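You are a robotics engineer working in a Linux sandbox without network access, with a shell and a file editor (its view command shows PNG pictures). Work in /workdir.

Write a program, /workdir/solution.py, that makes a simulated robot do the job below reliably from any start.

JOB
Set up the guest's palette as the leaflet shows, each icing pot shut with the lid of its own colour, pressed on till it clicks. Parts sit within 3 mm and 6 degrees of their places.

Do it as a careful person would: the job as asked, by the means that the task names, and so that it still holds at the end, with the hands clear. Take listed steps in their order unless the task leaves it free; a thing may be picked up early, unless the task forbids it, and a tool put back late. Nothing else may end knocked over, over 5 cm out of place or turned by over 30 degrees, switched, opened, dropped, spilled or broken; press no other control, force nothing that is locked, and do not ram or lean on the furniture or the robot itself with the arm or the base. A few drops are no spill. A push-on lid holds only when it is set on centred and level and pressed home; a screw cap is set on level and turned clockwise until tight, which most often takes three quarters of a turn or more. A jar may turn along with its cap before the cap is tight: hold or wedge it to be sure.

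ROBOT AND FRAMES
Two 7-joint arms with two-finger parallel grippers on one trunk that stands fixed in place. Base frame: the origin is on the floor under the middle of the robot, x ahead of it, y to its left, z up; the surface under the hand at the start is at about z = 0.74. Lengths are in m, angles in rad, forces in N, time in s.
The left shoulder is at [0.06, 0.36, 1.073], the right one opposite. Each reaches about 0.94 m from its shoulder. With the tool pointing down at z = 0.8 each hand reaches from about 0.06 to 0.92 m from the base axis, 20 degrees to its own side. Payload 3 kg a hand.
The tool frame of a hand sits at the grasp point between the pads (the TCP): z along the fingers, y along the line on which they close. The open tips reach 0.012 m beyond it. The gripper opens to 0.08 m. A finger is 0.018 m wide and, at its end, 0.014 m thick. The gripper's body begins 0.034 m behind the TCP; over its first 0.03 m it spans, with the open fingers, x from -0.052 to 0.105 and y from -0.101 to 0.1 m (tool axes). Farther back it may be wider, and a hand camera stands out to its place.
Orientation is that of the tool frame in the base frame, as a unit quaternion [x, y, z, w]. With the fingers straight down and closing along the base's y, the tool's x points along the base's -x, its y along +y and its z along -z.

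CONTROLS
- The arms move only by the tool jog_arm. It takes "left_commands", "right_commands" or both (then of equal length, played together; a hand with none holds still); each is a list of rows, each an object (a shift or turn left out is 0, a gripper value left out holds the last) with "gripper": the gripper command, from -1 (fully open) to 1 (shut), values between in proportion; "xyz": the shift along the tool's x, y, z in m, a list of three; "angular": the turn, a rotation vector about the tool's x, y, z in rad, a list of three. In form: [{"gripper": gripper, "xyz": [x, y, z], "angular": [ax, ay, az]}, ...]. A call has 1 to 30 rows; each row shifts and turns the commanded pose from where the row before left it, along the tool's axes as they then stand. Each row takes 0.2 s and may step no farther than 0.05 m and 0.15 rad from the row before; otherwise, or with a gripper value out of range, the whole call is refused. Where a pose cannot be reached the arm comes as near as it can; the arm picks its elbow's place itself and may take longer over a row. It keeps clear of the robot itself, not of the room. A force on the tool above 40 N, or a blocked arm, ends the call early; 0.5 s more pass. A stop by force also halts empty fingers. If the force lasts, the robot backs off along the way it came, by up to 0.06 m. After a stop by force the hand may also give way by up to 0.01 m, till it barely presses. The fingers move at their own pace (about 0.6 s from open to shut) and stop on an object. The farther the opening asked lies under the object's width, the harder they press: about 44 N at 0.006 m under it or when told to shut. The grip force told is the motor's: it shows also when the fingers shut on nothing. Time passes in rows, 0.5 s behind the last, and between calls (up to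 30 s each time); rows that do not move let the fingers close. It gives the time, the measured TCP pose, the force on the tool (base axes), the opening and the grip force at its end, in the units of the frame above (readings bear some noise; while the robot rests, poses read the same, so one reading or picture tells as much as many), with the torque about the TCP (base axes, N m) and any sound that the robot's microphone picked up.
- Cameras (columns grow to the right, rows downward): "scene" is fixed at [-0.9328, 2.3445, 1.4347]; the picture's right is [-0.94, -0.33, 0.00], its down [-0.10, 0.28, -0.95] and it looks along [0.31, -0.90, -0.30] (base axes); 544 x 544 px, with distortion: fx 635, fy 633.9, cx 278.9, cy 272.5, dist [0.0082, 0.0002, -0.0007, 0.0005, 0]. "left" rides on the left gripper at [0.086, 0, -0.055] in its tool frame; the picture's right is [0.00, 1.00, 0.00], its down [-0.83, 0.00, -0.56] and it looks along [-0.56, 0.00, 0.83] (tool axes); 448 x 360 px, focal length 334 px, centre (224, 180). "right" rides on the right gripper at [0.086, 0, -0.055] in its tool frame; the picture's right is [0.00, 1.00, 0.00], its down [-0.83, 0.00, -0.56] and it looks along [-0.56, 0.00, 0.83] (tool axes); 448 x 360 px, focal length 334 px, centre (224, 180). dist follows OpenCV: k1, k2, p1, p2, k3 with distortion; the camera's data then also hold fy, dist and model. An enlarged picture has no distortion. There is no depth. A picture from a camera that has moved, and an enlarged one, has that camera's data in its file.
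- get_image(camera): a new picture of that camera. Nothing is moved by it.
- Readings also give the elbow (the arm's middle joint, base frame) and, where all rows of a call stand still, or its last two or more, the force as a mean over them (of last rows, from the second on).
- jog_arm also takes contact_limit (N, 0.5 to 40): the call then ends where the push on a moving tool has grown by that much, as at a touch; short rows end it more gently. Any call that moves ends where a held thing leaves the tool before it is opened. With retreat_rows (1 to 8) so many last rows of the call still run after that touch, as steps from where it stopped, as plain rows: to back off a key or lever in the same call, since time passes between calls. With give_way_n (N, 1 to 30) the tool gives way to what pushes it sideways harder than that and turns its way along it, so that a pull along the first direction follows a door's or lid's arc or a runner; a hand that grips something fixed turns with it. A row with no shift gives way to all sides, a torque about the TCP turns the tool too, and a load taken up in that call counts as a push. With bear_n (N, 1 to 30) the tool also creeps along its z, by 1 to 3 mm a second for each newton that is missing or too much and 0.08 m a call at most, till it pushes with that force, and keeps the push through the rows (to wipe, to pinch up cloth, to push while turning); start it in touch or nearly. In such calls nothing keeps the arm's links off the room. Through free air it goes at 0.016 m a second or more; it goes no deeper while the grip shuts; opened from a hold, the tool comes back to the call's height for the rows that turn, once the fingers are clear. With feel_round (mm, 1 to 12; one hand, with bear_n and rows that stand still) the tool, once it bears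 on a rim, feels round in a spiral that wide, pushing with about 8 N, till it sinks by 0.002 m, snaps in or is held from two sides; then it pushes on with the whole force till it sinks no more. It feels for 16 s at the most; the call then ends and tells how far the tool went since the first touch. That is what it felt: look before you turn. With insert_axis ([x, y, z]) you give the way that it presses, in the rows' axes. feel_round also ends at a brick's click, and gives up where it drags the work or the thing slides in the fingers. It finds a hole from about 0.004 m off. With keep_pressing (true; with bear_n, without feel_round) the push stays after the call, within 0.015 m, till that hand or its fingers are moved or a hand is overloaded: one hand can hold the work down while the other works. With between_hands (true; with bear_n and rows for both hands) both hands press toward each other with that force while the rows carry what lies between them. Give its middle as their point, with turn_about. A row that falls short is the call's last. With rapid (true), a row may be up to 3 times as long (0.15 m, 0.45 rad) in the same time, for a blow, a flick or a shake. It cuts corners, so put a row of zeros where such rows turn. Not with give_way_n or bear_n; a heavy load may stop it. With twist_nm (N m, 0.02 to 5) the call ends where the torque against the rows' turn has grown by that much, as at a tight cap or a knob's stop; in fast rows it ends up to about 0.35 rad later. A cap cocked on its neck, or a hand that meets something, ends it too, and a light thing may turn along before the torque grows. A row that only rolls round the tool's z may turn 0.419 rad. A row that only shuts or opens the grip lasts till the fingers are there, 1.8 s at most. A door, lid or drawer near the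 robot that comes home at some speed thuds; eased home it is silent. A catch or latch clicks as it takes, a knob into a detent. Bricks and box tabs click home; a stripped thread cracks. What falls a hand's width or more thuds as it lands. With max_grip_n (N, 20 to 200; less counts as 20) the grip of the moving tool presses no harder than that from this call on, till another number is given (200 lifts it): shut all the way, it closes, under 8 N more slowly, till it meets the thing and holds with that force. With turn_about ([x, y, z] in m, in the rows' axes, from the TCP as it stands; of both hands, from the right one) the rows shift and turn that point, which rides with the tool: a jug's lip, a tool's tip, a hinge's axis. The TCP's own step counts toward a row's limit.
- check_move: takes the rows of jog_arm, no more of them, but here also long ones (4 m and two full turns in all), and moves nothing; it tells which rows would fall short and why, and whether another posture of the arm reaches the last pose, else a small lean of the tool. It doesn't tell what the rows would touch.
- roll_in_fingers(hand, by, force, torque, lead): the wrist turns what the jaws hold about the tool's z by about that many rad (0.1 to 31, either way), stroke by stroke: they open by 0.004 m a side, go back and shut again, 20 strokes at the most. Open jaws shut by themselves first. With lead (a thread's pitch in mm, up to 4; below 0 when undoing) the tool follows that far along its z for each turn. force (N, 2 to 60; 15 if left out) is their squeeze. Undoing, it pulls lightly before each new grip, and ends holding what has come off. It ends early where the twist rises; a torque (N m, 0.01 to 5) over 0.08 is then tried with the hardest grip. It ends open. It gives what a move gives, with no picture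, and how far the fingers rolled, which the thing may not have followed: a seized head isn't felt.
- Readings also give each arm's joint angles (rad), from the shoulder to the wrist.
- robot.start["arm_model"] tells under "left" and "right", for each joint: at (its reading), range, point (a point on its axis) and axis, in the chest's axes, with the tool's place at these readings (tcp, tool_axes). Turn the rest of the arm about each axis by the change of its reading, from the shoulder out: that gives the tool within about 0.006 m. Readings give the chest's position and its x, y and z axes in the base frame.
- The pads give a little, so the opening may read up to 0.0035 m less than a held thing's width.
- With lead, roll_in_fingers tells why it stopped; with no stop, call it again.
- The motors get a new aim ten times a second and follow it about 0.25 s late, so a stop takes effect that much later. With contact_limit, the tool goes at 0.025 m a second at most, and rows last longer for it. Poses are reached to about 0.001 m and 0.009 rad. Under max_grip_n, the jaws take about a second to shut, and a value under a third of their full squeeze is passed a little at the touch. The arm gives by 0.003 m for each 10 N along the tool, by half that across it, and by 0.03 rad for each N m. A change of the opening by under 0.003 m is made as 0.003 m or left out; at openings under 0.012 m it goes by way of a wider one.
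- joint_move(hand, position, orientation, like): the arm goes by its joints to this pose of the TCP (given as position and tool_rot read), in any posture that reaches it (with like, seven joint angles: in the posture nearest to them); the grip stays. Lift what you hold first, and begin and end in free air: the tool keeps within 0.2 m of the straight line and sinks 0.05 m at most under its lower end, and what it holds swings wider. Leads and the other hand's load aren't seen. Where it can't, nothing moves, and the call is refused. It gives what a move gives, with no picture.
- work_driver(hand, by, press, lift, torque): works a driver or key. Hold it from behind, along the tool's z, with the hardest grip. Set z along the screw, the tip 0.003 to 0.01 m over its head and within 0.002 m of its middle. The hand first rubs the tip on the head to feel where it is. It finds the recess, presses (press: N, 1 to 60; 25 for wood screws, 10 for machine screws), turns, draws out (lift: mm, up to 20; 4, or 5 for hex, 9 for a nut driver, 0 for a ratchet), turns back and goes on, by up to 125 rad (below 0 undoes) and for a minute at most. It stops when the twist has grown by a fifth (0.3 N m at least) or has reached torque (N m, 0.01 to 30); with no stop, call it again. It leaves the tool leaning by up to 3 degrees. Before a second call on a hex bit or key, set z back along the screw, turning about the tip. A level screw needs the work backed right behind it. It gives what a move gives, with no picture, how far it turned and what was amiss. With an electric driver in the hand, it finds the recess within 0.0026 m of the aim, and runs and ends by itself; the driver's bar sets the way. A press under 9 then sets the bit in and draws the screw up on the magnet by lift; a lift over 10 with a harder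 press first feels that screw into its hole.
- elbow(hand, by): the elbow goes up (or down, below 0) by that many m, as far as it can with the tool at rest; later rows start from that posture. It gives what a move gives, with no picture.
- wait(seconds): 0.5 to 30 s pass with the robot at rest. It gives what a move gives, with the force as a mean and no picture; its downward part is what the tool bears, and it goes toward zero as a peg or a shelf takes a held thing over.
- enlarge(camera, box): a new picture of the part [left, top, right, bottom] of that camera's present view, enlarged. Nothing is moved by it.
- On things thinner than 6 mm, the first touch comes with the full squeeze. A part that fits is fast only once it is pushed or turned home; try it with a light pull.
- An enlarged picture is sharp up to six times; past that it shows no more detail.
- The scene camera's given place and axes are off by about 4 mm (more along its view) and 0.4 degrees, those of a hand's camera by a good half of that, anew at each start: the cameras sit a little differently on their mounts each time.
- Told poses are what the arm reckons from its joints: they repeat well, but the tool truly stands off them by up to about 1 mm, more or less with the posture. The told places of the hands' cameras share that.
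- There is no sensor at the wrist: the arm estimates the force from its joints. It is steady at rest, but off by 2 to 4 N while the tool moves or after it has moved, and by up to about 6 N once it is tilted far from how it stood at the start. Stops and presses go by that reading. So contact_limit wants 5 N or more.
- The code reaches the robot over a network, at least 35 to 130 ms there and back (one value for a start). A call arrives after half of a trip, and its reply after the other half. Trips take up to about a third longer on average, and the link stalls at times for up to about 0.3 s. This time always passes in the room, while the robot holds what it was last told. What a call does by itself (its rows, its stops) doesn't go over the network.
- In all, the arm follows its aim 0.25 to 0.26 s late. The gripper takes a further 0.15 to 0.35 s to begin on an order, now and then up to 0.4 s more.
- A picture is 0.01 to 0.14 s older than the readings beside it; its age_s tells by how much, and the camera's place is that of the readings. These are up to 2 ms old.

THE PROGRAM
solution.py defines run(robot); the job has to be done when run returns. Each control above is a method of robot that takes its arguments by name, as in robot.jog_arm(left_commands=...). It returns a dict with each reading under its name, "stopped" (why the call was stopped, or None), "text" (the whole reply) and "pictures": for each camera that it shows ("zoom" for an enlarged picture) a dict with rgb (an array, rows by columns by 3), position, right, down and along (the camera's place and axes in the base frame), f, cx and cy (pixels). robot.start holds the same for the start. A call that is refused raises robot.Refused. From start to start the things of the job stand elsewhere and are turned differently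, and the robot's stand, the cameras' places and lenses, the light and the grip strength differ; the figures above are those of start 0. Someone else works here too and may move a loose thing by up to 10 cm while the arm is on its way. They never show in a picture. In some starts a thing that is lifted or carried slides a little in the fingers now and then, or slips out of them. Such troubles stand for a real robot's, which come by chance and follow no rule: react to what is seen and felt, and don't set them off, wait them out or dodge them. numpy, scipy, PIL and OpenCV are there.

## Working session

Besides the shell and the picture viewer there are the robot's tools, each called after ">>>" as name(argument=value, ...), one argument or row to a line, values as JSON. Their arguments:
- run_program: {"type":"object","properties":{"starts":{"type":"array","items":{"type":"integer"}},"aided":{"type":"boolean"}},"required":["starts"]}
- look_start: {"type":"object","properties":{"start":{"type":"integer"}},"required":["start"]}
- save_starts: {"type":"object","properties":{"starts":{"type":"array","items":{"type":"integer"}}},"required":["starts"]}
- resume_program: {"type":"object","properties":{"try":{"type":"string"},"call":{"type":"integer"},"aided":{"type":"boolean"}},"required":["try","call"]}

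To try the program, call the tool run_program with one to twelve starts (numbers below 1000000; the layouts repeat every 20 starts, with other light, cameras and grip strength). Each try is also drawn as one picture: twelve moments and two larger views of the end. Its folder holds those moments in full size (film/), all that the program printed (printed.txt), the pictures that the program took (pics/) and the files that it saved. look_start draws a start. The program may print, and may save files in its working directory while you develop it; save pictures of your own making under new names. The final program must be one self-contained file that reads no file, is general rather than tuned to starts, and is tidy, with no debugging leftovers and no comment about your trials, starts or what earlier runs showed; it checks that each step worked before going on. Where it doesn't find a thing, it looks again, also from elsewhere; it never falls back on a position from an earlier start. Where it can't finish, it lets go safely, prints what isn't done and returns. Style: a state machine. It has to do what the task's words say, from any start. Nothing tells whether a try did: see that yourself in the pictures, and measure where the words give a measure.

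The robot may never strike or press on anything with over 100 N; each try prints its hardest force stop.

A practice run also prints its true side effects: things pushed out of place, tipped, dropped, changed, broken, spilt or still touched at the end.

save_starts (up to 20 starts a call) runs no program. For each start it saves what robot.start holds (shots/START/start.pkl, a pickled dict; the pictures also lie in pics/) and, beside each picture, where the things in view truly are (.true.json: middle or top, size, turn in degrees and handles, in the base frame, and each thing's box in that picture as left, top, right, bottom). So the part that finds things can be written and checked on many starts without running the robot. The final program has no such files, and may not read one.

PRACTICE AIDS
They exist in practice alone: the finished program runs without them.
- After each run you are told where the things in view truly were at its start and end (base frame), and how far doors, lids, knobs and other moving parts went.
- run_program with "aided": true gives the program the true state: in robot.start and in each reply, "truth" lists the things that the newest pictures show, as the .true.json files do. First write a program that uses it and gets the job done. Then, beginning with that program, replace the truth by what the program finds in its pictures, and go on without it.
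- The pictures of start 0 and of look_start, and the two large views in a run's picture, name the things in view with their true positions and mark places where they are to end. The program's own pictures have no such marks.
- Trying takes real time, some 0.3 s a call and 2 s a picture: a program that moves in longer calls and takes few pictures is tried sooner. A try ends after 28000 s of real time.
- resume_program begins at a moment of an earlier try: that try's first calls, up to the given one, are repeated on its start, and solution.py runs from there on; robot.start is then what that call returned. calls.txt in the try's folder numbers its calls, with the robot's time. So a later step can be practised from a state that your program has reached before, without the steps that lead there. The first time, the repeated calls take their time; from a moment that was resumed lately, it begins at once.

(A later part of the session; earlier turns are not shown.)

```bash
cd /workdir && cat src/c_find.py src/d_stereo.py
```

```text
# ---------------------------------------------------------------- finding things

WORK_CORNER, WORK_SIZE = np.array([0.15, -0.8]), np.array([0.95, 1.5])     # the part of the table that is searched
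CLOSE_WINDOWS = (2 * MM, MM, 0.7 * MM)


def shifts(reach, step):
    """Level shifts up to the reach, as changes of a pose."""
    steps = np.arange(-reach, reach + step / 2, step)
    return grid(steps, steps, [0], [0], [0], [0])


def spot_palette(palette, views, columns=()):
    """Looks for the palette's outline all over the table, at every turn; gives its pose or None."""
    cell, half = 4 * MM, 45
    shape = tuple((WORK_SIZE / cell).astype(int))
    votes, counts = np.zeros(shape, np.float32), np.zeros(shape, np.float32)
    for view in views:
        wood, seen = view.from_above(view.unlike("wood") < 0.45, WORK_CORNER, cell, shape, TABLE + BOARD)
        votes += (2 * wood - 1) * seen
        counts += seen
    votes /= np.maximum(counts, 1)
    best = (-np.inf, None)
    for yaw in np.radians(np.arange(0, 360, 4)):
        def drawn(knots):
            corners = (np.array(knots) * MM @ turn_z(yaw)[:2, :2].T / cell + half)[:, ::-1]
            return cv2.fillPoly(np.zeros((2 * half + 1,) * 2, np.float32), [np.rint(corners).astype(np.int32)], 1)
        board = drawn(OUTLINE) - drawn(THUMB_HOLE)
        scores = cv2.filter2D(votes, -1, 2 * board - cv2.dilate(board, np.ones((11, 11))))
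        if scores.max() > best[0]:
            place = WORK_CORNER + cell * np.array(np.unravel_index(scores.argmax(), shape))
            best = (scores.max(), Pose([*place, TABLE], turn_z(yaw)))
    steps = np.arange(-8, 9, 2) * MM
    pose = search(palette, best[1], views, grid(steps, steps, [0], [0], [0], np.arange(-4, 5) * 0.02), 3 * MM, columns)
    pose = fit(palette, pose, views, (0.02, 0.02, 0, 0, 0, 0.1), (5 * MM, 3 * MM), columns)
    share, count = support(palette, pose, views, columns, 3 * MM)
    return pose if share > 0.55 and count > 100 else None


def blob_places(part, view, z):
    """Where patches of the part's colour and about its size would stand."""
    mask = cv2.morphologyEx((view.unlike(part.colour) < 0.42).astype(np.uint8), cv2.MORPH_OPEN, np.ones((3, 3)))
    _, _, boxes, middles = cv2.connectedComponentsWithStats(mask)
    level = z + {"pot": 26 * MM, "lid": 8 * MM, "brush": 58 * MM}[part.kind]
    places = view.on_level(middles[1:], level)
    areas = boxes[1:, cv2.CC_STAT_AREA] * (length(places - view.camera.p) / view.f / MM) ** 2
    least, most = (60, 1600) if part.kind == "brush" else (500, 5000)
    inside = np.all((places[:, :2] > WORK_CORNER) & (places[:, :2] < WORK_CORNER + WORK_SIZE), 1)
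    return [place[:2] for place in places[(areas > least) & (areas < most) & inside]]


def hole_pattern(angle):
    """A shaker's top at a cell a mm: six dark holes, with zero mean and unit length."""
    cells = grid(np.arange(-12, 13), np.arange(-12, 13)) @ [1, 1j]
    holes = 8 * np.exp(1j * (angle + np.arange(6) * np.pi / 3))
    pattern = -np.exp(-np.abs(cells[:, None] - holes) ** 2 / 4).sum(1)
    disc = np.abs(cells) < 12.3
    return unit((pattern - pattern[disc].mean()) * disc).reshape(25, 25).astype(np.float32)


def cap_likeness(shaker, view, corner, shape, z):
    """How much each mm of a level map looks like the middle of the shaker's cap, up to 1."""
    light, seen = view.from_above(view.light, corner, MM, shape, z + shaker.height)
    disc = (hole_pattern(0) != 0).astype(np.float32)
    mean = cv2.filter2D(light, -1, disc / disc.sum())
    energy = cv2.filter2D(light ** 2, -1, disc) - disc.sum() * mean ** 2
    sign, plausible = (1, mean > 45) if shaker.colour == "white" else (-1, mean < 40)
    match = np.max([cv2.filter2D(light, -1, sign * hole_pattern(a)) for a in np.radians(np.arange(0, 60, 10))], 0)
    whole = cv2.erode(seen.astype(np.uint8), disc.astype(np.uint8)) > 0
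    return match / np.sqrt(np.maximum(energy, 0) + disc.sum()) * plausible * whole


def cap_places(shaker, view, z):
    corners = view.on_level(grid([0, view.size[0]], [0, view.size[1]]), z + shaker.height)[:, :2]
    low = np.maximum(corners.min(0), WORK_CORNER)
    shape = tuple(((np.minimum(corners.max(0), WORK_CORNER + WORK_SIZE) - low) / MM).astype(int))
    if min(shape) < 30:
        return []
    likeness = cap_likeness(shaker, view, low, shape, z)
    return list(low + MM * np.argwhere((likeness > 0.6) & (likeness == ndimage.maximum_filter(likeness, 21))))


def check_cap(shaker, place, z, views, columns, reach):
    half = int(reach / MM) + 14
    corner, places, tried = np.array(place) - half * MM, [], 0
    for view in views:
        if view.shows(np.r_[place, z + shaker.height] + grid([-0.012, 0.012], [-0.012, 0.012], [0]), columns).all():
            likeness, tried = cap_likeness(shaker, view, corner, (2 * half + 1,) * 2, z)[13:-13, 13:-13], tried + 1
            if likeness.max() > 0.55:
                peak = np.maximum(likeness - 0.8 * likeness.max(), 0)
                places.append(corner + MM * (np.array(ndimage.center_of_mass(peak)) + 13))
    if not places:
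        return None, 0.0
    place = np.median(places, 0)
    agreeing = np.sum(length(np.array(places) - place) < 3 * MM)
    return (Pose([*place, z]), agreeing) if agreeing >= 0.5 * tried else (None, 0.0)


def cap_in_space(shaker, place, views, levels):
    """The pose of a shaker that stands near the place at any height, if most views show its cap there."""
    corner, heights = np.array(place) - 35 * MM, TABLE + np.arange(0, 45) * MM
    maps = np.array([[cap_likeness(shaker, view, corner, (71, 71), z) for view in views] for z in heights])
    scores = np.sort(maps, 1)[:, -2:].mean(1) + 0.3 * maps.mean(1)
    level, *cell = np.unravel_index(scores.argmax(), scores.shape)
    z = min([*levels, heights[level]], key=lambda z: abs(z - heights[level]) - 2.5 * MM * (z in levels))
    return Pose([*(corner + MM * np.array(cell)), z]) if scores.max() > 0.8 else None


def check_standing(part, place, z, views, columns, reach):
    """Fits the part upright on the level z, within reach of the place; gives its pose or None, and the evidence."""
    if part.kind == "shaker":
        return check_cap(part, place, z, views, columns, reach)
    pose = search(part, Pose([*place, z]), views, shifts(reach, 2 * MM), 2 * MM, columns)
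    lean = 0.02 if part.kind == "brush" else 0
    pose = fit(part, pose, views, (0.02, 0.02, 0, lean, lean, 0), (2.5 * MM, 1.5 * MM, MM), columns)
    share, count = support(part, pose, views, columns)
    return (pose, share * count) if share > 0.6 and count >= 25 else (None, 0.0)


def spot_standing(part, z, views, columns):
    """Looks for the part in all that the views show; gives its best pose or None."""
    places = []
    for view in views:
        for place in (cap_places(part, view, z) if part.kind == "shaker" else blob_places(part, view, z)):
            if all(length(place - known) > 8 * MM for known in places):
                places.append(place)
    reach = {"shaker": 4 * MM, "brush": 20 * MM}.get(part.kind, 12 * MM)
    checked = [check_standing(part, place, z, views, columns, reach) for place in places]
    return max(checked, key=lambda result: result[1], default=(None, 0.0))[0]


def lumps(part, views, around, known):
    """The middles of the lumps in space that look like the part in all views, and are none of the known things."""
    cell, shape = 3 * MM, (170, 170)
    corner, levels = around[:2] - cell * shape[0] / 2, TABLE + cell * np.arange(1, 24)
    votes, counts = np.zeros((2, *shape, len(levels)))
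    for view in views:
        patches = view.patches(part.colour)
        for level, z in enumerate(levels):
            laid, seen = view.from_above(patches, corner, cell, shape, z)
            votes[..., level] += laid * seen
            counts[..., level] += seen
    solid = ndimage.uniform_filter(votes / np.maximum(counts, 2), 1 if part.kind == "brush" else 3) > 0.75
    points = np.argwhere(solid) * cell + [*corner, levels[0]]
    solid[solid] = gap_to_columns(points, known) > 2 * MM
    labels, count = ndimage.label(solid)
    sizes = np.bincount(labels.ravel(), minlength=2)[1:]
    largest = [label for label in np.argsort(-sizes)[:4] + 1 if sizes[label - 1] >= 50]
    return [np.array(middle) * cell + [*corner, levels[0]] for middle in ndimage.center_of_mass(solid, labels, largest)]


def pose_along(part, heart, axis):
    """The pose that puts the part's heart at that point and its axis that way, with its y level."""
    axes = turn_z(np.arctan2(axis[1], axis[0])) @ turn([0.0, np.arccos(np.clip(axis[2], -1, 1)), 0.0])
    return Pose(heart - part.heart * axes[:, 2], axes)


def fit_freely(part, pose, views, columns, reach):
    windows = (reach, (reach + MM) / 2, 1.5 * MM, MM)
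    return fit(part, pose, views, (0.02, 0.02, 0.02, 0.3, 0.3, 0), windows, columns)


def evidence(part, pose, views, columns):
    """How much the views speak for the part in that pose: above 0 if they show it."""
    share, count = support(part, pose, views, columns)
    return (share - 0.55) * np.sqrt(count) if count >= 40 else -1.0


def pose_near(part, heart, views, columns):
    """The pose in which the part, lying any way round that point, fits the views best, and the evidence."""
    count = 400 if part.kind == "brush" else 150
    z, angle = np.linspace(1, -1, count), 2.39996 * np.arange(count)
    axes = np.c_[np.sqrt(1 - z * z) * np.cos(angle), np.sqrt(1 - z * z) * np.sin(angle), z]
    steps = np.arange(-2, 3) * 3.5 * MM
    changes, guesses = grid(steps, steps, steps, [0], [0], [0]), []
    for axis in axes:
        pose = pose_along(part, heart, axis)
        scores = rate_changes(part, pose, views, changes, 3.5 * MM, columns)
        guesses.append((scores.max(), pose.nudged(changes[scores.argmax()])))
    guesses.sort(key=lambda guess: -guess[0])
    poses = [fit_freely(part, pose, views, columns, 4 * MM) for _, pose in guesses[:10]]
    pose = max(poses, key=lambda pose: evidence(part, pose, views, columns))
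    if part.is_reversed(pose, views):
        pose = fit_freely(part, part.reversed(pose), views, columns, 3 * MM)
    return pose, evidence(part, pose, views, columns)


def identify(part, heart, views, columns, levels):
    """The part's pose from close views, or None. If it may stand upright on one of the levels, it does."""
    if part.kind == "shaker" and (pose := cap_in_space(part, heart[:2], views, levels)):
        return pose
    pose, weight = pose_near(part, heart, views, columns)
    for z in levels:
        upright = fit(part, Pose([*pose.apply(UP * part.heart)[:2], z]), views, (0.02, 0.02, 0, 0, 0, 0),
                      (4 * MM, *CLOSE_WINDOWS), columns)
        bonus = 0.7 * (pose.lean > 0)
        if evidence(part, upright, views, columns) + bonus > weight and pose.lean < 0.4:
            pose, weight = upright, evidence(part, upright, views, columns)
    return pose if weight > 2 else None


def raised_points(views):
    """Points above the table that the first view and all the others, taken close by, agree on."""
    def box(image):
        return cv2.blur(image, (7, 7))

    def standard(image):
        mean = box(image)
        return mean, np.sqrt(np.maximum(box(image * image) - mean * mean, 0))

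    def usable(view):
        pixels = grid(np.arange(0, view.size[1], 4), np.arange(0, view.size[0], 4))[:, ::-1]
        ahead = view.camera.apply(np.c_[(pixels - view.middle) / view.f, np.ones(len(pixels))] * 0.3)
        free = view.shows(ahead).reshape(-1, len(range(0, view.size[0], 4))).astype(np.uint8)
        return cv2.resize(cv2.erode(free, np.ones((3, 3))), tuple(view.size), interpolation=cv2.INTER_NEAREST)

    first, size = views[0], tuple(views[0].size)
    mean, contrast = standard(first.light)
    corners = (grid([0.3, 0.7], [0.3, 0.7]) * first.size).astype(np.float32)
    drop = first.camera.p[2] - TABLE
    levels = first.camera.p[2] - 1 / np.linspace(1 / (drop + 0.85), 1 / (drop - 0.29), 150)
    scores = np.ones((len(levels), *first.light.shape), np.float32)
    for other in views[1:]:
        free = usable(other)
        for score, z in zip(scores, levels):
            warp = cv2.getPerspectiveTransform(other.project(first.on_level(corners, z)).astype(np.float32), corners)
            light = cv2.warpPerspective(other.light, warp, size)
            its_mean, its_contrast = standard(light)
            match = (box(light * first.light) - mean * its_mean) / (contrast * its_contrast + 0.5)
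            np.minimum(score, match * cv2.warpPerspective(free, warp, size, flags=cv2.INTER_NEAREST), out=score)
    best, top = scores.argmax(0), scores.max(0)
    scores[np.abs(np.arange(len(levels))[:, None, None] - best) <= 3] = -1
    good = (top > 0.85) & (1 - scores.max(0) > 2 * (1 - top)) & (contrast > 2) & (usable(first) > 0)
    good &= (levels[best] > TABLE + 15 * MM) & (best < len(levels) - 1)
    patches = np.where(good, best + 1, 0).astype(np.int16)
    cv2.filterSpeckles(patches, 0, 25, 1)
    rows, cols = np.nonzero(patches)
    return first.on_level(np.c_[cols, rows], levels[best[rows, cols], None])
```

```bash
cd /workdir && sed -n 200,272p src/b_vision.py; cat src/e_scene.py
```

```text
    def __init__(self):
        super().__init__("wooden")
        self.filled = set()
        free = cv2.fillPoly(np.ones((501, 501), np.uint8), [np.rint(OUTLINE).astype(np.int32) + 250], 0)
        self.outside = cv2.distanceTransform(free, cv2.DIST_L2, 5)

    def edges(self, eye, standing):
        points, tangents = self.border
        outward = np.cross(tangents, UP)
        clean = np.sum(outward * (eye - points), 1) < 0
        edges = [(points[clean], tangents[clean], outward[clean], "wood")]
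        for colour, well in WELLS.items():
            x, y, outer, top = np.array(well) * MM
            middle = np.array([x, y])
            edges.append(rim(eye, middle, outer, BOARD, NEAR, "wood", (-1, 0), 28))
            edges.append(flanks(eye, middle, (outer, BOARD), (outer, top), "wood", -1))
            if colour not in self.filled:
                edges.append(rim(eye, middle, outer, top, FAR, "wood", (-1, 0), 28))
        return edges

    def well(self, colour):
        """The middle of a well's floor, with the palette's axes."""
        return self.pose @ Pose([WELLS[colour][0] * MM, WELLS[colour][1] * MM, BOARD])

    def columns(self):
        return [(*self.well(colour).p[:2], well[2] * MM, TABLE, TABLE + well[3] * MM)
                for colour, well in WELLS.items()]

    def gap(self, points):
        """How far the points lie outside the palette's outline, seen from above."""
        return sample(self.outside, self.pose.inverse().apply(points)[..., :2] / MM + 250) * MM


def make_part(kind, colour):
    brush = FlatBrush if colour == "red" else RoundBrush
    return {"pot": Pot, "lid": Lid, "shaker": Shaker, "brush": brush}[kind](colour)


# ---------------------------------------------------------------- pictures

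def camera_pose(picture):
    axes = np.array([picture["right"], picture["down"], picture["along"]], float).T
    return Pose(picture["position"], Rotation.from_matrix(axes).as_matrix())


def sample(image, pixels):
    return ndimage.map_coordinates(image, [pixels[..., 1], pixels[..., 0]], order=1, mode="nearest")


def white_of(rgb):
    """The colour of the bright, nearly grey things in a picture."""
    pixels = rgb[::4, ::4].reshape(-1, 3) + 1.0
    value = pixels.mean(1)
    grey = (pixels.min(1) > 0.8 * pixels.max(1)) & (value > 0.6 * np.percentile(value, 90))
    return np.median(pixels[grey], 0) if grey.sum() > 100 else np.full(3, np.percentile(value, 80))


class View:
    """A picture of a hand camera, with the state of the hand that took it."""

    def __init__(self, picture, hand, white=None):
        self.hand, self.opening = hand, hand.opening
        self.tool = camera_pose(picture) @ hand.told_mount.inverse()
        self.f, self.middle = picture["f"], np.array([picture["cx"], picture["cy"]]) - 0.5
        self.rgb = np.asarray(picture["rgb"])
        self.size = np.array(self.rgb.shape[1::-1])
        self.white = white_of(self.rgb) if white is None else white
        balanced = np.clip(self.rgb / self.white * 0.75, 0, 1).astype(np.float32)
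        lab = cv2.cvtColor(cv2.GaussianBlur(balanced, (0, 0), 0.6), cv2.COLOR_RGB2Lab)
        self.light = lab[..., 0]
        self.tint = (lab[..., 1] + 1j * lab[..., 2]) * 86 / (np.maximum(self.light, 15) + 16)
        self.maps = {}
# ---------------------------------------------------------------- what is known of the table

class Scene:
    """The palette, the parts, the brush block, and whatever else stands up from the table."""

    LID_HOME = 25.8 * MM        # the height of a shut lid's lower edge on its pot
    BLOCK_FLOOR, BLOCK_TOP, BLOCK_PITCH = 4 * MM, 33 * MM, 52 * MM

    def __init__(self):
        self.palette = Palette()
        self.parts = {step: make_part(*step) for step in STEPS}
        self.mat = None                 # the middle of the mat, where the palette stands at first
        self.block, self.blade_yaw = [], 0.0
        self.clutter = cKDTree(np.zeros((0, 3)))

    def seat(self, part):
        """Where the part is to end."""
        return self.palette.well(part.colour).shifted(UP * self.LID_HOME * (part.kind == "lid"))

    def seat_top(self, part):
        """The height at which the part's foot enters its seat."""
        return TABLE + (BOARD + Pot.height if part.kind == "lid" else WELLS[part.colour][3] * MM)

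    def floor(self, part):
        """The level on which the part stands before it is taken."""
        return TABLE + self.BLOCK_FLOOR * (part.kind == "brush")

    def levels(self, part):
        """The levels on which the part may stand."""
        return sorted({TABLE, TABLE + BOARD, self.seat(part).p[2]})

    def stands(self, part):
        """Whether the part stands so that it can be taken in the usual way."""
        return part.pose.lean < 0.1 and (part.kind != "lid" or part.pose.p[2] < TABLE + MM)

    def set_palette(self, pose):
        """Moves the palette along with all that sits in it."""
        self.palette.pose = pose
        if self.mat is None:
            self.mat = pose.p
        for part in self.parts.values():
            if part.seated:
                part.pose = self.seat(part)

    def set_seated(self, part, seated):
        part.seated = seated
        self.palette.filled = {each.colour for each in self.parts.values() if each.seated}
        self.set_palette(self.palette.pose)

    def note_block(self):
        """Places the block under the brushes; the flat one's blade lies along their line."""
        flat, round_ = self.parts["brush", "red"], self.parts["brush", "blue"]
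        standing = [brush for brush in (flat, round_) if brush.pose and not brush.taken and brush.pose.lean < 0.2]
        holes = [brush.pose.apply(UP * brush.sunk)[:2] for brush in standing]
        if len(holes) == 2:
            across = holes[0] - holes[1]
            if abs(length(across) - self.BLOCK_PITCH) < 6 * MM:
                self.blade_yaw = np.arctan2(across[1], across[0])
            self.block = [(*hole, 38 * MM, TABLE, TABLE + self.BLOCK_TOP) for hole in holes]
        elif holes and all(length(holes[0] - column[:2]) > 10 * MM for column in self.block):
            self.block = [(*holes[0], 38 * MM + self.BLOCK_PITCH, TABLE, TABLE + self.BLOCK_TOP)]
        if flat in standing:
            flat.pose = flat.pose @ Pose(R=turn_z(self.blade_yaw - flat.pose.yaw))

    def loose_parts_near(self, place, reach):
        """The parts that are not yet in their seats and lie within reach of the place, the nearest first."""
        loose = [(length((part.pose.p - place)[:2]), part) for part in self.parts.values()
                 if part.pose and not part.seated]
        return [part for distance, part in sorted(loose, key=lambda entry: entry[0]) if distance < reach]

    def part_columns(self, *but):
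        return [column for part in self.parts.values() if part.pose and part not in but for column in part.columns()]

    def columns(self, *but):
        return self.part_columns(*but) + self.palette.columns() + self.block

    def occluders(self, thing):
        """What may hide the edges of the thing."""
        return self.part_columns(thing) if thing.kind in ("palette", "brush") else self.columns(thing)

    def set_clutter(self, points):
        """Keeps, as solid down to the table, the clumps of points that belong to no known thing."""
        cell = 8 * MM
        points = points[np.all((points[:, :2] > WORK_CORNER) & (points[:, :2] < WORK_CORNER + WORK_SIZE), 1)]
        points = points[gap_to_columns(points, self.columns()) > 14 * MM]
        cells = np.rint((points - [*WORK_CORNER, TABLE]) / cell).astype(int)
        filled = np.zeros(cells.max(0, initial=0) + 1, bool)
        filled[tuple(cells.T)] = True
        clumps, count = ndimage.label(ndimage.binary_dilation(filled, iterations=2))
        real = [label for label in range(1, count + 1)
                if np.sum(filled & (clumps == label)) >= 25 and (clumps[..., :8] == label).any()]
        solid = np.maximum.accumulate((filled & np.isin(clumps, real))[..., ::-1], 2)[..., ::-1]
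        self.clutter = cKDTree(np.argwhere(solid) * cell + [*WORK_CORNER, TABLE])

    def in_clutter(self, point):
        return self.clutter.query(point)[0] < 15 * MM

    def forget_clutter(self, part):
        """Takes the part out of the clutter, among which it was counted if it wasn't known."""
        points = self.clutter.data
        self.clutter = cKDTree(points[gap_to_columns(points, part.columns()) > 14 * MM])

    def height_over_floor(self, points):
        return points[..., 2] - TABLE - BOARD * (self.palette.gap(points) < 2 * MM)

    def gap(self, points, *but):
        """How far each point is from the nearest obstacle, up to 5 cm."""
        clutter = self.clutter.query(points, distance_upper_bound=54 * MM)[0] - 4 * MM
        return np.minimum(np.minimum(clutter, gap_to_columns(points, self.columns(*but))), 50 * MM)


def gap_to_columns(points, columns):
    gaps = np.full(points.shape[:-1], np.inf)
    for x, y, radius, _, top in columns:
        side, above = np.hypot(points[..., 0] - x, points[..., 1] - y) - radius, points[..., 2] - top
        outside = np.hypot(np.maximum(side, 0), np.maximum(above, 0))
        gaps = np.minimum(gaps, np.where(outside > 0, outside, np.maximum(side, above)))
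    return gaps
```

```bash
cd /workdir && cat src/f_hand.py
```

```text
# ---------------------------------------------------------------- the hands

FULL_OPENING = 0.08
SAFE_HEIGHT = 1.08                      # a hand this high clears all that stands on the table
FINGERS_DOWN = np.diag([-1.0, 1.0, -1.0])


def tool_axes(yaw, tilt=0.0):
    """Fingers down and closing level. At yaw 0 the camera is on the robot's side; a tilt above 0 raises it."""
    return turn_z(yaw) @ turn([0.0, tilt, 0.0]) @ FINGERS_DOWN


def finger_points(opening):
    half = opening / 2 / MM
    one = np.vstack([grid([-10, 0, 10], half + np.array([0, 7, 14]), [13])]
                    + [grid([-10, 0, 10], [half + thick], [z]) for z, thick in ((2, 14), (-8, 14), (-21, 20))])
    return np.vstack([one, one * [1, -1, 1]]) * MM


def hand_points():
    """Points on the gripper's body, its camera, the box opposite, and the wrist."""
    across, angles = np.linspace(-103, 103, 19), np.linspace(0, 2 * np.pi, 16, endpoint=False)
    wrist = [[58 * np.cos(a), 58 * np.sin(a), z] for a in angles for z in (-110, -150, -200, -250)]
    return np.vstack([grid([-22, 0, 22], across, [-34]), grid([-32, 32], across, [-60, -100]),
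                      grid([0], [-103, 103], [-60, -100]), grid([45, 57], [-12, 0, 12], [-50]),
                      grid([70, 83, 96, 110], [-14, 0, 14], [-45]), grid([110], [-14, 0, 14], [-65, -85]),
                      grid([-54, -42], [-24, -12, 0, 12, 24], [-45]), grid([-54], [-24, 0, 24], [-81]), wrist]) * MM


class Hand:
    """One arm with its gripper and camera."""

    BODY = hand_points()

    def __init__(self, robot, side):
        self.robot, self.side, self.sign = robot, side, 1 if side == "left" else -1
        self.shoulder = np.array(robot.start["chest position"]) + [0.06, 0.36 * self.sign, 0.0]
        self.rest = Pose([0.28, 0.6 * self.sign, SAFE_HEIGHT + 0.02], tool_axes(0))
        self.heard, self.slipped = "", False
        self.read(robot.start)
        self.aim = self.pose
        self.told_mount = self.pose.inverse() @ camera_pose(robot.start["pictures"][side])
        self.mount = self.told_mount
        self.load = None
        self.failures = collections.Counter()       # how often it didn't get to each part

    def read(self, reply):
        rotation = Rotation.from_quat(reply[f"{self.side}_tool_rot"])
        self.pose = Pose(reply[f"{self.side}_position"], rotation.as_matrix())
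        self.opening = reply[f"{self.side}_gripper_width"]
        self.squeeze = reply[f"{self.side}_finger_force"]
        self.force = np.array(reply[f"{self.side}_contact_force"])
        self.joints = reply[f"{self.side}_joint angles"]
        self.heard += str(reply.get("heard") or "")
        self.slipped |= "left the tool" in (reply["stopped"] or "")

    def heading(self, pose):
        offset = pose.p - self.shoulder
        return np.arctan2(offset[1], offset[0])

    def twist(self, pose):
        """The wrist's turn from the middle of its range."""
        return wrap(pose.yaw - self.heading(pose) + self.sign * np.pi / 4)

    def stretch(self, pose):
        """The distance from the shoulder to the wrist joint."""
        along = pose.R[:, 2]
        offset = pose.p - 0.207 * along - self.shoulder
        return length(offset - 0.088 * unit(offset - (offset @ along) * along))

    def reaches(self, pose, slack=0.0):
        """Whether the pose is within the arm's range, and clear of the other arm at rest."""
        other_arm = np.array([self.shoulder, self.rest.p])[:, None, :2] * [1, -1]
        apart = length(other_arm - pose.apply([0 * UP, -0.2 * UP])[:, :2]).min(1)
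        return (0.224 - slack < self.stretch(pose) < 0.703 + slack and abs(self.twist(pose)) < 2.45 + 15 * slack
                and np.all(apart + slack > [0.26, 0.32]))

    def effort(self, pose):
        """How near the pose comes to the arm's limits, and how far it lies on the other arm's side."""
        stretch = self.stretch(pose)
        return (0.25 * (self.twist(pose) - self.sign * 0.5) ** 2 + 30 * max(0, stretch - 0.66)
                + 50 * max(0, 0.26 - stretch) + 5 * max(0, -self.sign * pose.p[1] - 0.1))

    def within_reach(self, pose):
        """The pose, drawn toward the shoulder or pushed away from it as far as needed."""
        outward = 5 * MM * unit((pose.p - self.shoulder) * [1, 1, 0])
        for _ in range(100):
            stretch = self.stretch(pose)
            if 0.23 < stretch < 0.705:
                break
            pose = pose.shifted(outward if stretch < 0.5 else -outward)
        return pose

    def is_wound_up(self):
        """Whether the upper arm or the forearm has rolled far from the posture that has the elbow on top."""
        return max(abs(self.joints[2]), abs(self.joints[4])) > 1.3

    def line(self, start, end, step, angle):
        """Poses on the way from start to end, easing in and out, with the wrist kept within its range."""
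        swing = self.twist(end) + self.heading(end) - self.twist(start) - self.heading(start)
        rest = turn_vector(turn_z(-swing) @ end.R @ start.R.T)
        count = np.ceil(1.3 * max(length(end.p - start.p) / step, length(rest) / angle + abs(swing) / angle, 0.1))
        shares = np.arange(1, count + 1) / count
        shares -= 0.3 * np.sin(2 * np.pi * shares) / (2 * np.pi)
        return [Pose(start.p + s * (end.p - start.p), turn_z(s * swing) @ turn(s * rest) @ start.R) for s in shares]

    def way(self, start, stops, step, angle):
        return [pose for pair in itertools.pairwise([start, *stops]) for pose in self.line(*pair, step, angle)]

    @staticmethod
    def rows(start, poses):
        steps = [before.inverse() @ after for before, after in itertools.pairwise([start, *poses])]
        return [{"xyz": step.p.tolist(), "angular": turn_vector(step.R).tolist()} for step in steps]

    def jog(self, rows, **limits):
        """Plays the rows; tells whether they ran to their end."""
        reply = self.robot.jog_arm(**{f"{self.side}_commands": rows}, **limits)
        self.read(reply)
        if reply["stopped"] or "out of reach" in reply["text"]:
            self.aim = self.pose
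            return False
        return True

    def move(self, *stops, step=0.048, opening=None, **limits):
        """Moves straight from stop to stop; tells whether nothing ended the move early."""
        poses = self.way(self.aim, stops, step, 0.145)
        rows = self.rows(self.aim, poses)
        if opening is not None:
            rows[0]["gripper"] = 1 - 2 * opening / FULL_OPENING
        if not all(self.jog(rows[first:first + 30], **limits) for first in range(0, len(rows), 30)):
            return False
        return self.settle(poses[-1])

    def swing_to(self, pose):
        """Goes to the pose by the joints, which also brings the elbow back on top; for free air only."""
        posture = [-self.sign * self.heading(pose), -0.3, 0.0, 2.4, 0.0, 1.0, self.sign * self.twist(pose) - np.pi / 4]
        try:
            self.read(self.robot.joint_move(hand=self.side, position=pose.p.tolist(), like=list(map(float, posture)),
                                            orientation=Rotation.from_matrix(pose.R).as_quat().tolist()))
        except self.robot.Refused:
            return self.move(pose)
        return self.settle(pose)

    def settle(self, pose):
        """Takes the pose as the aim, unless the hand has stayed far from it."""
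        self.aim = pose
        near = self.arrived(15 * MM, 0.1)
        if not near:
            self.aim = self.pose
        return near

    def rise(self, height, **options):
        return self.move(self.aim.shifted(UP * height), **options)

    def aim_for(self, pose):
        """What to aim at to get to the pose, given how far the hand stands off its present aim."""
        return Pose(pose.p + self.aim.p - self.pose.p, pose.R @ self.pose.R.T @ self.aim.R)

    def arrived(self, distance=4 * MM, angle=0.03):
        return length(self.pose.p - self.aim.p) < distance and length(turn_vector(self.pose.R.T @ self.aim.R)) < angle

    def can_follow(self, stops):
        """Asks the robot whether it reaches the stops one after the other."""
        rows = self.rows(self.aim, self.way(self.aim, stops, 0.5, 1.5))
        return "every row is in reach" in self.robot.check_move(**{f"{self.side}_commands": rows})["text"]

    def set_opening(self, opening, **limits):
        return self.jog([{"gripper": 1 - 2 * opening / FULL_OPENING}], **limits)

    def holds(self, width):
        return -4 * MM < self.opening - width < 1.2 * MM and self.squeeze > 5

    def is_empty(self):
        return self.slipped or self.opening < 2 * MM

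    def look(self):
        return View(self.robot.get_image(camera=self.side)["pictures"][self.side], self)

    def camera_at(self, place, yaw, slant):
        """The pose that puts the camera at the place, looking that far from straight down."""
        along = self.told_mount.R[:, 2]
        axes = tool_axes(yaw, np.arctan2(-along[0], along[2]) - slant)
        return Pose(place - axes @ self.told_mount.p, axes)


# ---------------------------------------------------------------- planning

SPINS = [Pose(R=turn_z(angle)) for angle in np.radians(np.arange(0, 360, 7.5))]
TILTS = np.radians([0, -12, 12, -22, 24, -30, 36, 50])

# hold: the part's pose in the tool frame; width: the part's, between the pads; opening: the jaws', round it;
# usual: whether it is a grip for a standing part, with which it can be fitted for good
Grip = collections.namedtuple("Grip", "hold width opening usual strain")


def clearances(scene, poses, opening, *but, load=()):
    """For each pose of a hand, with the points of its load, how near it comes to an obstacle."""
    body = len(Hand.BODY)
    shape = np.vstack([Hand.BODY, finger_points(opening), np.reshape(load, (-1, 3))])
    points = np.array([pose.apply(shape) for pose in poses]).reshape(len(poses), len(shape), 3)
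    gaps = np.minimum(scene.gap(points, *but).min(1), points[:, :body, 2].min(1) - TABLE - BOARD)
    return np.where(scene.height_over_floor(points[:, body:]).min(1) > -0.5 * MM, gaps, -1.0)


def route(scene, hand, end, opening):
    """Stops that lead the hand to the end: straight up, across as low as is clear, and straight down."""
    start, front, part = hand.aim, scene.palette.pose.p - [0.05, 0.0, 0.0], hand.load
    load = part.pose.apply(part.points()) if part else ()
    if part and part.kind == "brush":
        load = np.vstack([load, load + UP * 12 * MM])       # room for it to slide in the fingers
    for z in np.arange(max(start.p[2], end.p[2]), 1.02, 0.015):
        first, last = Pose([*start.p[:2], z], start.R), Pose([*end.p[:2], z], end.R)
        detour = [Pose([*front[:2], z], pose.R) for pose in (start, end)]
        for stops in ([last], [*detour, last]):
            poses = hand.way(first, stops, 0.02, 0.12)
            if (all(hand.reaches(pose, 9 * MM) for pose in poses)
                    and clearances(scene, [first, *poses], opening, part, load=load).min() > 14 * MM):
                return [first, *stops, end]
    high = max(SAFE_HEIGHT + (part.grip_at if part else 0), start.p[2], end.p[2])
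    return [hand.within_reach(Pose([*pose.p[:2], high], pose.R)) for pose in (start, end)] + [end]


def hold_for(tilt, height, depth):
    """The hold of a tool that is tilted so against the part's axis and meets it at that height, so far past the TCP."""
    axes = tool_axes(0, tilt)
    return Pose(UP * height - depth * axes[:, 2], axes).inverse()


def tilt_of(hold):
    return np.arctan2(hold.R[0, 2], -hold.R[2, 2])


def usual_grips(part):
    """The grips for a part that stands. A lid is taken with the fingertips."""
    opening = part.width + (18 if part.kind == "brush" else 13) * MM
    for tilt in TILTS:
        hold, strain = hold_for(tilt, part.grip_at, 0.0), 7 * abs(tilt)
        if part.kind == "lid":
            height = part.grip_at + 9 * MM * abs(np.sin(tilt)) - 4 * MM * (1 - np.cos(tilt))
            hold, strain = hold_for(tilt, height, 8 * MM), 2 * strain
        yield [Grip(hold, part.width, opening, True, strain + 0.5 * (tilt != 0))]


def other_grips(part, aside):
    """The grips for a part that lies, leans or is hemmed in, in groups that differ only in depth and opening."""
    def has_room(hold, width):
        fingers = (stance(part, hold) @ hold.inverse()).apply(finger_points(width))
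        return hold.apply(part.points())[:, 2].min() > -31 * MM and (not aside or fingers[:, 2].min() > 0)

    for (height, width), tilt in itertools.product(np.array(part.other_grips) * MM, np.radians(range(-180, 180, 10))):
        if abs(abs(tilt) - part.pose.lean) < 0.9:
            strain = (4 if tilt > 0 else 6) * max(0, abs(tilt) - part.steady)
            strain += 20 * abs(part.other_grips[0][0] * MM - height)
            holds = [(hold_for(tilt, height, depth * MM), depth) for depth in (2, 6, 8.5, 11)]
            yield [Grip(hold, width, width + margin * MM, False, strain + 0.03 * depth ** 2 + 0.7 * (11 - margin))
                   for hold, depth in holds if has_room(hold, width) for margin in (11, 6)]


def stance(part, hold):
    """How the part, held so, is set on the table: leaning as much as spares the tool its tilt, or else lying."""
    tilt = tilt_of(hold)
    lean = np.clip(np.clip(tilt, -0.45, 0.7) - tilt, -part.steady, part.steady)
    if abs(tilt + lean) > 1.3 or part.kind == "brush":
        lean = -np.copysign(np.pi / 2, tilt)
    return Pose().nudged(np.array([0, 0, 0, 0, lean, 0]), np.array([np.sign(lean) * part.girth, 0, 0]))


def free_spots(scene, part):
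    """Places on the mat round the palette with room for the part, the roomiest first."""
    places = scene.mat + grid(np.arange(-0.16, 0.17, 0.04), np.arange(-0.28, 0.29, 0.04), [0])
    room = np.minimum(scene.gap(places + UP * 5 * MM, part), scene.palette.gap(places))
    merit = room - 0.1 * length(places - [0.4, 0.0, TABLE])
    return [places[i] for i in np.argsort(-merit) if room[i] > part.radius + 12 * MM][:20]


def rate(scene, hand, part, poses, grip, load=()):
    """The poses in which the hand can hold the part with that grip, each with its cost, the best first."""
    from_part = grip.hold.inverse()
    ways = [(pose, pose @ from_part) for pose in poses]
    ways = [(pose, tool) for pose, tool in ways if abs(tool.R[2, 1]) < 0.27 and tool.R[2, 2] < 0.05
            and hand.reaches(tool) and hand.reaches(tool.shifted(UP * 0.06))]
    on_its_pot = part.kind == "lid" and length(poses[0].p - scene.seat(part).p) < 15 * MM
    but = [part, scene.parts["pot", part.colour]] if on_its_pot else [part]
    gaps = clearances(scene, [tool for _, tool in ways], grip.opening, *but, load=load) / MM
    rated = [(0.03 * max(0, 15 - gap) ** 2 + 2 * max(0, 3 - gap) + hand.effort(tool), pose)
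             for (pose, tool), gap in zip(ways, gaps) if gap > (2 if grip.usual else -1)]
    return sorted(rated, key=lambda way: way[0])


def spun(part, pose, grip):
    """The poses that are the same as this one to that grip."""
    return [pose @ spin for spin in SPINS[::24 if isinstance(part, FlatBrush) and grip.usual else 1]]


def upright(part, pose):
    """The upright pose that is gripped at the same point."""
    return Pose(pose.apply(UP * part.grip_at) - UP * part.grip_at, turn_z(pose.yaw))


def release_for(part, width):
    return width + (13 if part.kind == "brush" else 7) * MM


def places_for(scene, hand, part, grip, aside):
    """The poses in which the hand can set the part down, in its seat or aside, with their costs, the best first."""
    grip = grip._replace(opening=release_for(part, grip.width))
    if not aside:
        return rate(scene, hand, part, spun(part, scene.seat(part), grip), grip)
    leaning = stance(part, grip.hold)
    leaning = leaning.shifted(-leaning.apply(UP * part.height / 2) * [1, 1, 0])
    poses = [Pose(spot) @ spin @ leaning for spot in free_spots(scene, part) for spin in SPINS[::3]]
    places = rate(scene, hand, part, poses, grip, grip.hold.apply(part.points())) if poses else []
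    places = [(cost + 6 * length(pose.p - [0.4, 0.0, TABLE]) + 8 * (pose.lean > 1), pose) for cost, pose in places]
    return sorted(places, key=lambda place: place[0])


def picks_for(scene, hand, part, grips):
    """The best of the grips, and the poses in which it can take the part, with their costs, the best first."""
    options = []
    for grip in grips:
        poses = spun(part, upright(part, part.pose) if grip.usual else part.pose, grip)
        picks = [(cost + grip.strain + 5 * (not grip.usual) * (np.pi - (pose @ grip.hold.inverse()).lean), pose)
                 for cost, pose in rate(scene, hand, part, poses, grip)]
        if picks:
            options.append((grip, sorted(picks, key=lambda pick: pick[0])))
    return min(options, key=lambda option: option[1][0][0], default=None)


class Plan:
    """Which hand takes a part with which grip, and the part's poses where it is picked up and set down."""

    def __init__(self, cost, hand, grip, pick, place, aside):
        self.cost, self.hand, self.grip, self.pick, self.place, self.aside = cost, hand, grip, pick, place, aside


def plans_for(scene, hand, part, usual, aside):
    """A few ways for the hand to bring the part to its seat or, to be taken anew, aside."""
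    groups = usual_grips(part) if usual else other_grips(part, aside)
    options = filter(None, (picks_for(scene, hand, part, grips) for grips in groups))
    bias = 0.6 * (length(hand.pose.p - hand.rest.p) < 0.02) + 3 * hand.failures[part]
    plans = []
    for grip, picks in sorted(options, key=lambda option: option[1][0][0]):
        if sum(plan.cost < picks[0][0] + bias for plan in plans) >= 3 or len(plans) >= 15:
            break
        places = places_for(scene, hand, part, grip, aside)[:48]
        pairs = [(pick_cost + place_cost + 0.15 * abs(wrap(pick.yaw - place.yaw)), pick, place)
                 for (pick_cost, pick), (place_cost, place) in itertools.product(picks, places)]
        pairs.sort(key=lambda pair: pair[0])
        plans += [Plan(cost + bias, hand, grip, pick, place, aside) for cost, pick, place in pairs[:120:40]]
    return plans
```

```bash
cd /workdir && sed -n 1,290p src/g_job.py
```

```text
# ---------------------------------------------------------------- the job

class State(enum.Enum):
    FIND_PALETTE = enum.auto()
    SURVEY = enum.auto()
    NEXT_PART = enum.auto()
    SEARCH = enum.auto()
    PLAN = enum.auto()
    APPROACH = enum.auto()
    GRASP = enum.auto()
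    CARRY = enum.auto()
    FOLLOW_PALETTE = enum.auto()
    AIM = enum.auto()
    INSERT = enum.auto()
    PRESS = enum.auto()
    MISSED = enum.auto()
    RELEASE = enum.auto()
    VERIFY = enum.auto()
    LOST = enum.auto()
    FINAL_CHECK = enum.auto()
    GIVE_UP = enum.auto()
    WITHDRAW = enum.auto()
    END = enum.auto()


class Stuck(Exception):
    """The robot can't go on."""


class Job:
    """The state machine. Each state is the method of its name, and returns the next state."""

    MOST_VISITS = 24        # of one state, for one part
    HOVER = 60 * MM
    TOUCH = 7
    # Offsets in mm to aim at after each miss, first along the camera's view, in which it judges worst.
    PROBES = ((0, 0), (2, 0), (-2, 0), (0, 2), (0, -2), (4, 0), (-4, 0), (3, 3), (-3, -3), (3, -3), (-3, 3))
    # Where to look for a part that isn't near its last place, from the middle of the mat.
    STATIONS = ((0, 0), (0, 0.3), (0, -0.3), (-0.18, 0.15), (-0.18, -0.15), (0.2, 0.25), (0.2, -0.25), (0, 0.55), (0, -0.55))

    def __init__(self, robot):
        self.robot = robot
        self.hands = [Hand(robot, "left"), Hand(robot, "right")]
        self.scene = Scene()
        self.hand, self.part, self.chosen = self.hands[0], None, None
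        self.target = self.likeness = None
        self.misses = collections.Counter()
        self.visits = collections.Counter()
        self.fitted = set()         # the parts that went home in the fingers: lids with a click, brushes turned right

    def run(self):
        state = State.FIND_PALETTE
        while state is not State.END:
            self.visits[state, self.part] += 1
            if self.visits[state, self.part] > self.MOST_VISITS:
                print(f"Too many tries at {state.name} for the {self.part}.")
                state = State.GIVE_UP
            try:
                state = getattr(self, state.name.lower())()
            except (Stuck, self.robot.Refused) as trouble:
                print(trouble)
                state = State.END if state in (State.GIVE_UP, State.WITHDRAW) else State.GIVE_UP
        missing = [str(part) for part in self.scene.parts.values() if not part.seated]
        print("Not done: " + ", ".join(missing) + "." if missing else "The palette is set up.")

    # ------------------------------------------------------------ moving about

    def fly(self, hand, pose):
        """Goes to the pose by way of the safe height."""
        up, over = (hand.within_reach(Pose([*each.p[:2], max(each.p[2], SAFE_HEIGHT)], each.R))
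                    for each in (hand.aim, pose))
        opening = None if hand.load else FULL_OPENING
        if length(over.p - up.p) < 0.1 and abs(hand.twist(over) - hand.twist(up)) < 1 and not hand.is_wound_up():
            return hand.move(up, over, pose, opening=opening)
        hand.move(up, opening=opening)
        if hand.pose.p[2] < SAFE_HEIGHT - 0.05 or not hand.swing_to(over):
            return False
        return length(pose.p - over.p) < MM or hand.move(pose)

    def travel(self, pose, opening=None):
        """Goes to the pose on a low way round what is known to stand on the table."""
        hand = self.hand
        return hand.move(*route(self.scene, hand, pose, opening or hand.opening), opening=opening) and hand.arrived()

    def use(self, hand):
        """Makes this hand the working one, and puts the other out of its way."""
        self.hand = hand
        for other in self.hands:
            if other is not hand and length(other.pose.p - other.rest.p) > 0.02:
                if not any(self.fly(other, other.rest) for _ in range(3)):
                    raise Stuck(f"The {other.side} arm can't get out of the way.")

    def look_from(self, hand, places, slant):
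        """Views from high camera places, as far as the hand reaches them."""
        views = []
        for place in places:
            self.fly(hand, hand.within_reach(hand.camera_at(np.array([*place, SAFE_HEIGHT + 0.1]), 0.0, slant)))
            views.append(hand.look())
        return views

    def look_round(self, place, distance):
        """Views of a place from three sides, by the hand that is better placed for it."""
        self.use(min(self.hands, key=lambda hand: abs(length((hand.shoulder - place)[:2]) - 0.48)
                     - 0.08 * (hand is self.hand)))
        hand, views, slant = self.hand, [], 0.45
        for twist in np.array([1.7, 0.0, -1.7]) * (1 if hand.twist(hand.aim) > 0 else -1):
            yaw = hand.heading(Pose(place)) + twist - hand.sign * np.pi / 4
            back = turn_z(yaw) @ [-np.sin(slant), 0.0, np.cos(slant)]
            pose = hand.within_reach(hand.camera_at(place + distance * back, yaw, slant))
            while clearances(self.scene, [pose], FULL_OPENING)[0] < 25 * MM:
                pose = hand.within_reach(pose.shifted(UP * 0.02))
            if pose.p[2] > 1.02 or hand.is_wound_up() or not self.travel(pose, FULL_OPENING):
                self.fly(hand, pose)
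            views.append(hand.look())
        return views

    # ------------------------------------------------------------ getting to know the table

    def find_palette(self):
        views = []
        for y, x in itertools.product((0.05, -0.2, 0.35, -0.5), (0.5, 0.7)):
            self.use(self.hands[0 if y > 0 else 1])
            views += self.look_from(self.hand, [(x, y)], 0.1)
            pose = spot_palette(self.scene.palette, views)
            if pose:
                self.scene.set_palette(pose)
                return State.SURVEY
        raise Stuck("The palette is nowhere to be seen.")

    def survey(self):
        """Calibrates both cameras on the palette, and finds the parts and the obstacles."""
        scene, overview, points = self.scene, [], []
        stereo = np.array([(0, 0), (0.045, 0), (-0.02, 0.04), (-0.025, -0.035)])
        for hand in self.hands:
            self.use(hand)
            middle, side = scene.palette.pose.p[:2], np.array([1, hand.sign])
            near = self.look_from(hand, middle + side * [(-0.1, 0.1), (-0.07, 0.24)], 0.1)
            stations = [((0.06, 0.17), 0.55)] + [((-0.08, 0.38), 0.4)] * (hand.side == "right")
            groups = [self.look_from(hand, middle + side * place + stereo, slant) for place, slant in stations]
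            if not self.calibrate(hand, near):
                return State.FIND_PALETTE
            overview += near + [view for group in groups for view in group[1:3]]
            points += [raised_points(group) for group in groups]
        for part in scene.parts.values():
            part.pose = spot_standing(part, scene.floor(part), overview, [])
        scene.note_block()
        scene.set_clutter(np.vstack(points))
        return State.NEXT_PART

    def calibrate(self, hand, far_views):
        """Finds how the camera sits on the hand, from views of the palette at several yaws."""
        palette, views = self.scene.palette, []
        station = np.array([*palette.pose.p[:2], 0.905])
        station += 0.03 * unit((hand.shoulder - station) * [1, 1, 0])
        for twist in (1.9, 0.65, -0.65, -1.9):
            yaw = hand.heading(Pose(station)) + hand.sign * (twist - np.pi / 4)
            pose = hand.within_reach(Pose(station, tool_axes(yaw, 0.15)))
            if hand.move(pose) if views else self.fly(hand, pose):
                views.append(hand.look())
        hand.mount, views = hand.told_mount, views + far_views
        pose = fit(palette, palette.pose, views, (0.02, 0.02, 0, 0, 0, 0.1), np.array([7, 4, 2, 1, 1]) * MM,
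                   self.scene.occluders(palette), mount_spread=[3 * MM] * 3 + [0.005] * 3)
        self.scene.set_palette(pose)
        return all(support(palette, pose, [view], slack=1.5 * MM)[0] > 0.5 for view in views[:5])

    def track_palette(self, *views):
        """Refits the palette near its known pose; tells whether it is there."""
        palette, columns = self.scene.palette, self.scene.occluders(self.scene.palette)
        steps = np.arange(-6, 7, 1.5) * MM
        pose = search(palette, palette.pose, views, grid(steps, steps, [0], [0], [0], [-0.03, 0, 0.03]), 2 * MM, columns)
        pose = fit(palette, pose, views, (5 * MM, 5 * MM, 0, 0, 0, 0.03), (3 * MM, 1.5 * MM, MM), columns)
        share, count = support(palette, pose, views, columns)
        if share < 0.45 or count < 25:
            return False
        self.scene.set_palette(pose)
        return True

    def refind_palette(self, views):
        """Finds the palette in the views even if it has been moved; tells whether it is there."""
        if self.track_palette(*views):
            return True
        pose = spot_palette(self.scene.palette, views, self.scene.part_columns())
        if pose:
            self.scene.set_palette(pose)
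        return bool(pose)

    def inspect(self, pose, reach):
        """Finds the part standing near the pose, under the hand; turns the hand for a second view if need be."""
        scene, part, hand = self.scene, self.part, self.hand
        views, home = [hand.look()], hand.aim

        def check(views):
            return check_standing(part, pose.p[:2], pose.p[2], views, scene.occluders(part), reach)[0]

        found = None if part.kind == "brush" else check(views)
        for angle in () if found else (1.0, -1.0, 0.6, -0.6):
            aside = home.swung(angle, pose.p)
            way = hand.line(home, aside, 0.02, 0.12)
            if hand.reaches(aside) and clearances(scene, way, hand.opening, part).min() > 10 * MM:
                hand.move(aside)
                views.append(hand.look())
                hand.move(home)
                break
        return found or check(views) or check(views[1:]), views

    def accept(self, pose):
        """Counts the part as done if, seen in that pose, it is in its seat as it should be."""
        part, mark = self.part, UP * 20 * MM
        needs_fitting = part.kind == "lid" or isinstance(part, FlatBrush)
        if (length(pose.apply(mark) - self.scene.seat(part).apply(mark)) > 3 * MM or pose.lean > 0.1
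                or needs_fitting and part not in self.fitted):
            return False
        self.scene.set_seated(part, True)
        print(f"The {part} is in place.")
        return True

    # ------------------------------------------------------------ choosing and finding a part

    def next_part(self):
        self.part = next((part for part in self.scene.parts.values() if not part.seated), None)
        if not self.part:
            return State.FINAL_CHECK
        return State.PLAN if self.part.pose else State.SEARCH

    def search(self):
        """Looks for the part, standing or fallen, round its last place and else all over the table."""
        scene, part = self.scene, self.part
        places = [np.r_[part.pose.p[:2], TABLE]] if part.pose else []
        for place in places + [scene.mat + [x, y, 0] for x, y in self.STATIONS]:
            views = self.look_round(place, 0.45)
            self.refind_palette(views)
            self.refind_neighbours(place, views)
            part.pose = self.pick_out(place, views)
            if part.pose:
                scene.note_block()
                scene.forget_clutter(part)
                self.accept(part.pose)
                return State.NEXT_PART
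        raise Stuck(f"The {part} is nowhere to be seen.")

    def refind_neighbours(self, place, views):
        """Follows the parts that stand near the place, in case they have been pushed."""
        scene = self.scene
        for each in scene.loose_parts_near(place, 0.15):
            if each is not self.part:
                pose, columns = each.pose, scene.occluders(each)
                found = check_standing(each, pose.p[:2], pose.p[2], views, columns, 14 * MM)[0]
                found = found or spot_standing(each, scene.floor(each), views, columns)
                each.pose = Pose(found.p, found.R @ turn_z(pose.yaw - found.yaw)) if found else pose

    def pick_out(self, place, views):
        """Looks closely at all that resembles the part in the views, the nearest first; gives its pose or None."""
        scene, part = self.scene, self.part
        columns = scene.part_columns(part)
        standing = spot_standing(part, scene.floor(part), views, scene.occluders(part))
        if standing and part.kind == "brush":
            return standing
        hearts = [standing.apply(UP * part.heart)] if standing else []
        for heart in sorted(lumps(part, views, place, columns), key=lambda heart: length(heart - place)):
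            pose, weight = pose_near(part, heart, views, columns)
            if weight > 1.2:
                hearts.append(pose.apply(UP * part.heart))
        for heart in sorted(hearts, key=lambda heart: length(heart - place) + 0.3 * scene.in_clutter(heart)):
            part.pose = Pose(heart - UP * part.heart)
            pose = identify(part, heart, self.look_round(heart, 0.26), columns, scene.levels(part))
            if pose:
                return pose
        return None

    def choose(self, part, passes):
        """Takes the best plan that the robot can follow, from the first pass that has one; tells whether it did."""
        for usual, aside in passes:
            plans = [plan for hand in self.hands for plan in plans_for(self.scene, hand, part, usual, aside)]
            for plan in sorted(plans, key=lambda plan: plan.cost):
                hand = plan.hand
                self.use(hand)
                if hand.is_wound_up():
                    self.fly(hand, Pose([*self.scene.mat[:2], SAFE_HEIGHT], tool_axes(0)))
                pick, place = (pose @ plan.grip.hold.inverse() for pose in (plan.pick, plan.place))
                over_pick, over_place = (pose.shifted(UP * self.HOVER) for pose in (pick, place))
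                if hand.can_follow([over_pick, pick, over_pick, over_place, place]):
                    self.part, self.chosen = part, plan
                    return True
        return False

    def plan(self):
        """Chooses hand and grip: to the seat if that can be done, else aside at first; or makes room for them."""
        scene, part = self.scene, self.part
        passes = [(True, False), (True, True)] * int(scene.stands(part))
        if self.choose(part, passes + [(False, False)] * (part.kind == "brush") + [(False, True)]):
```

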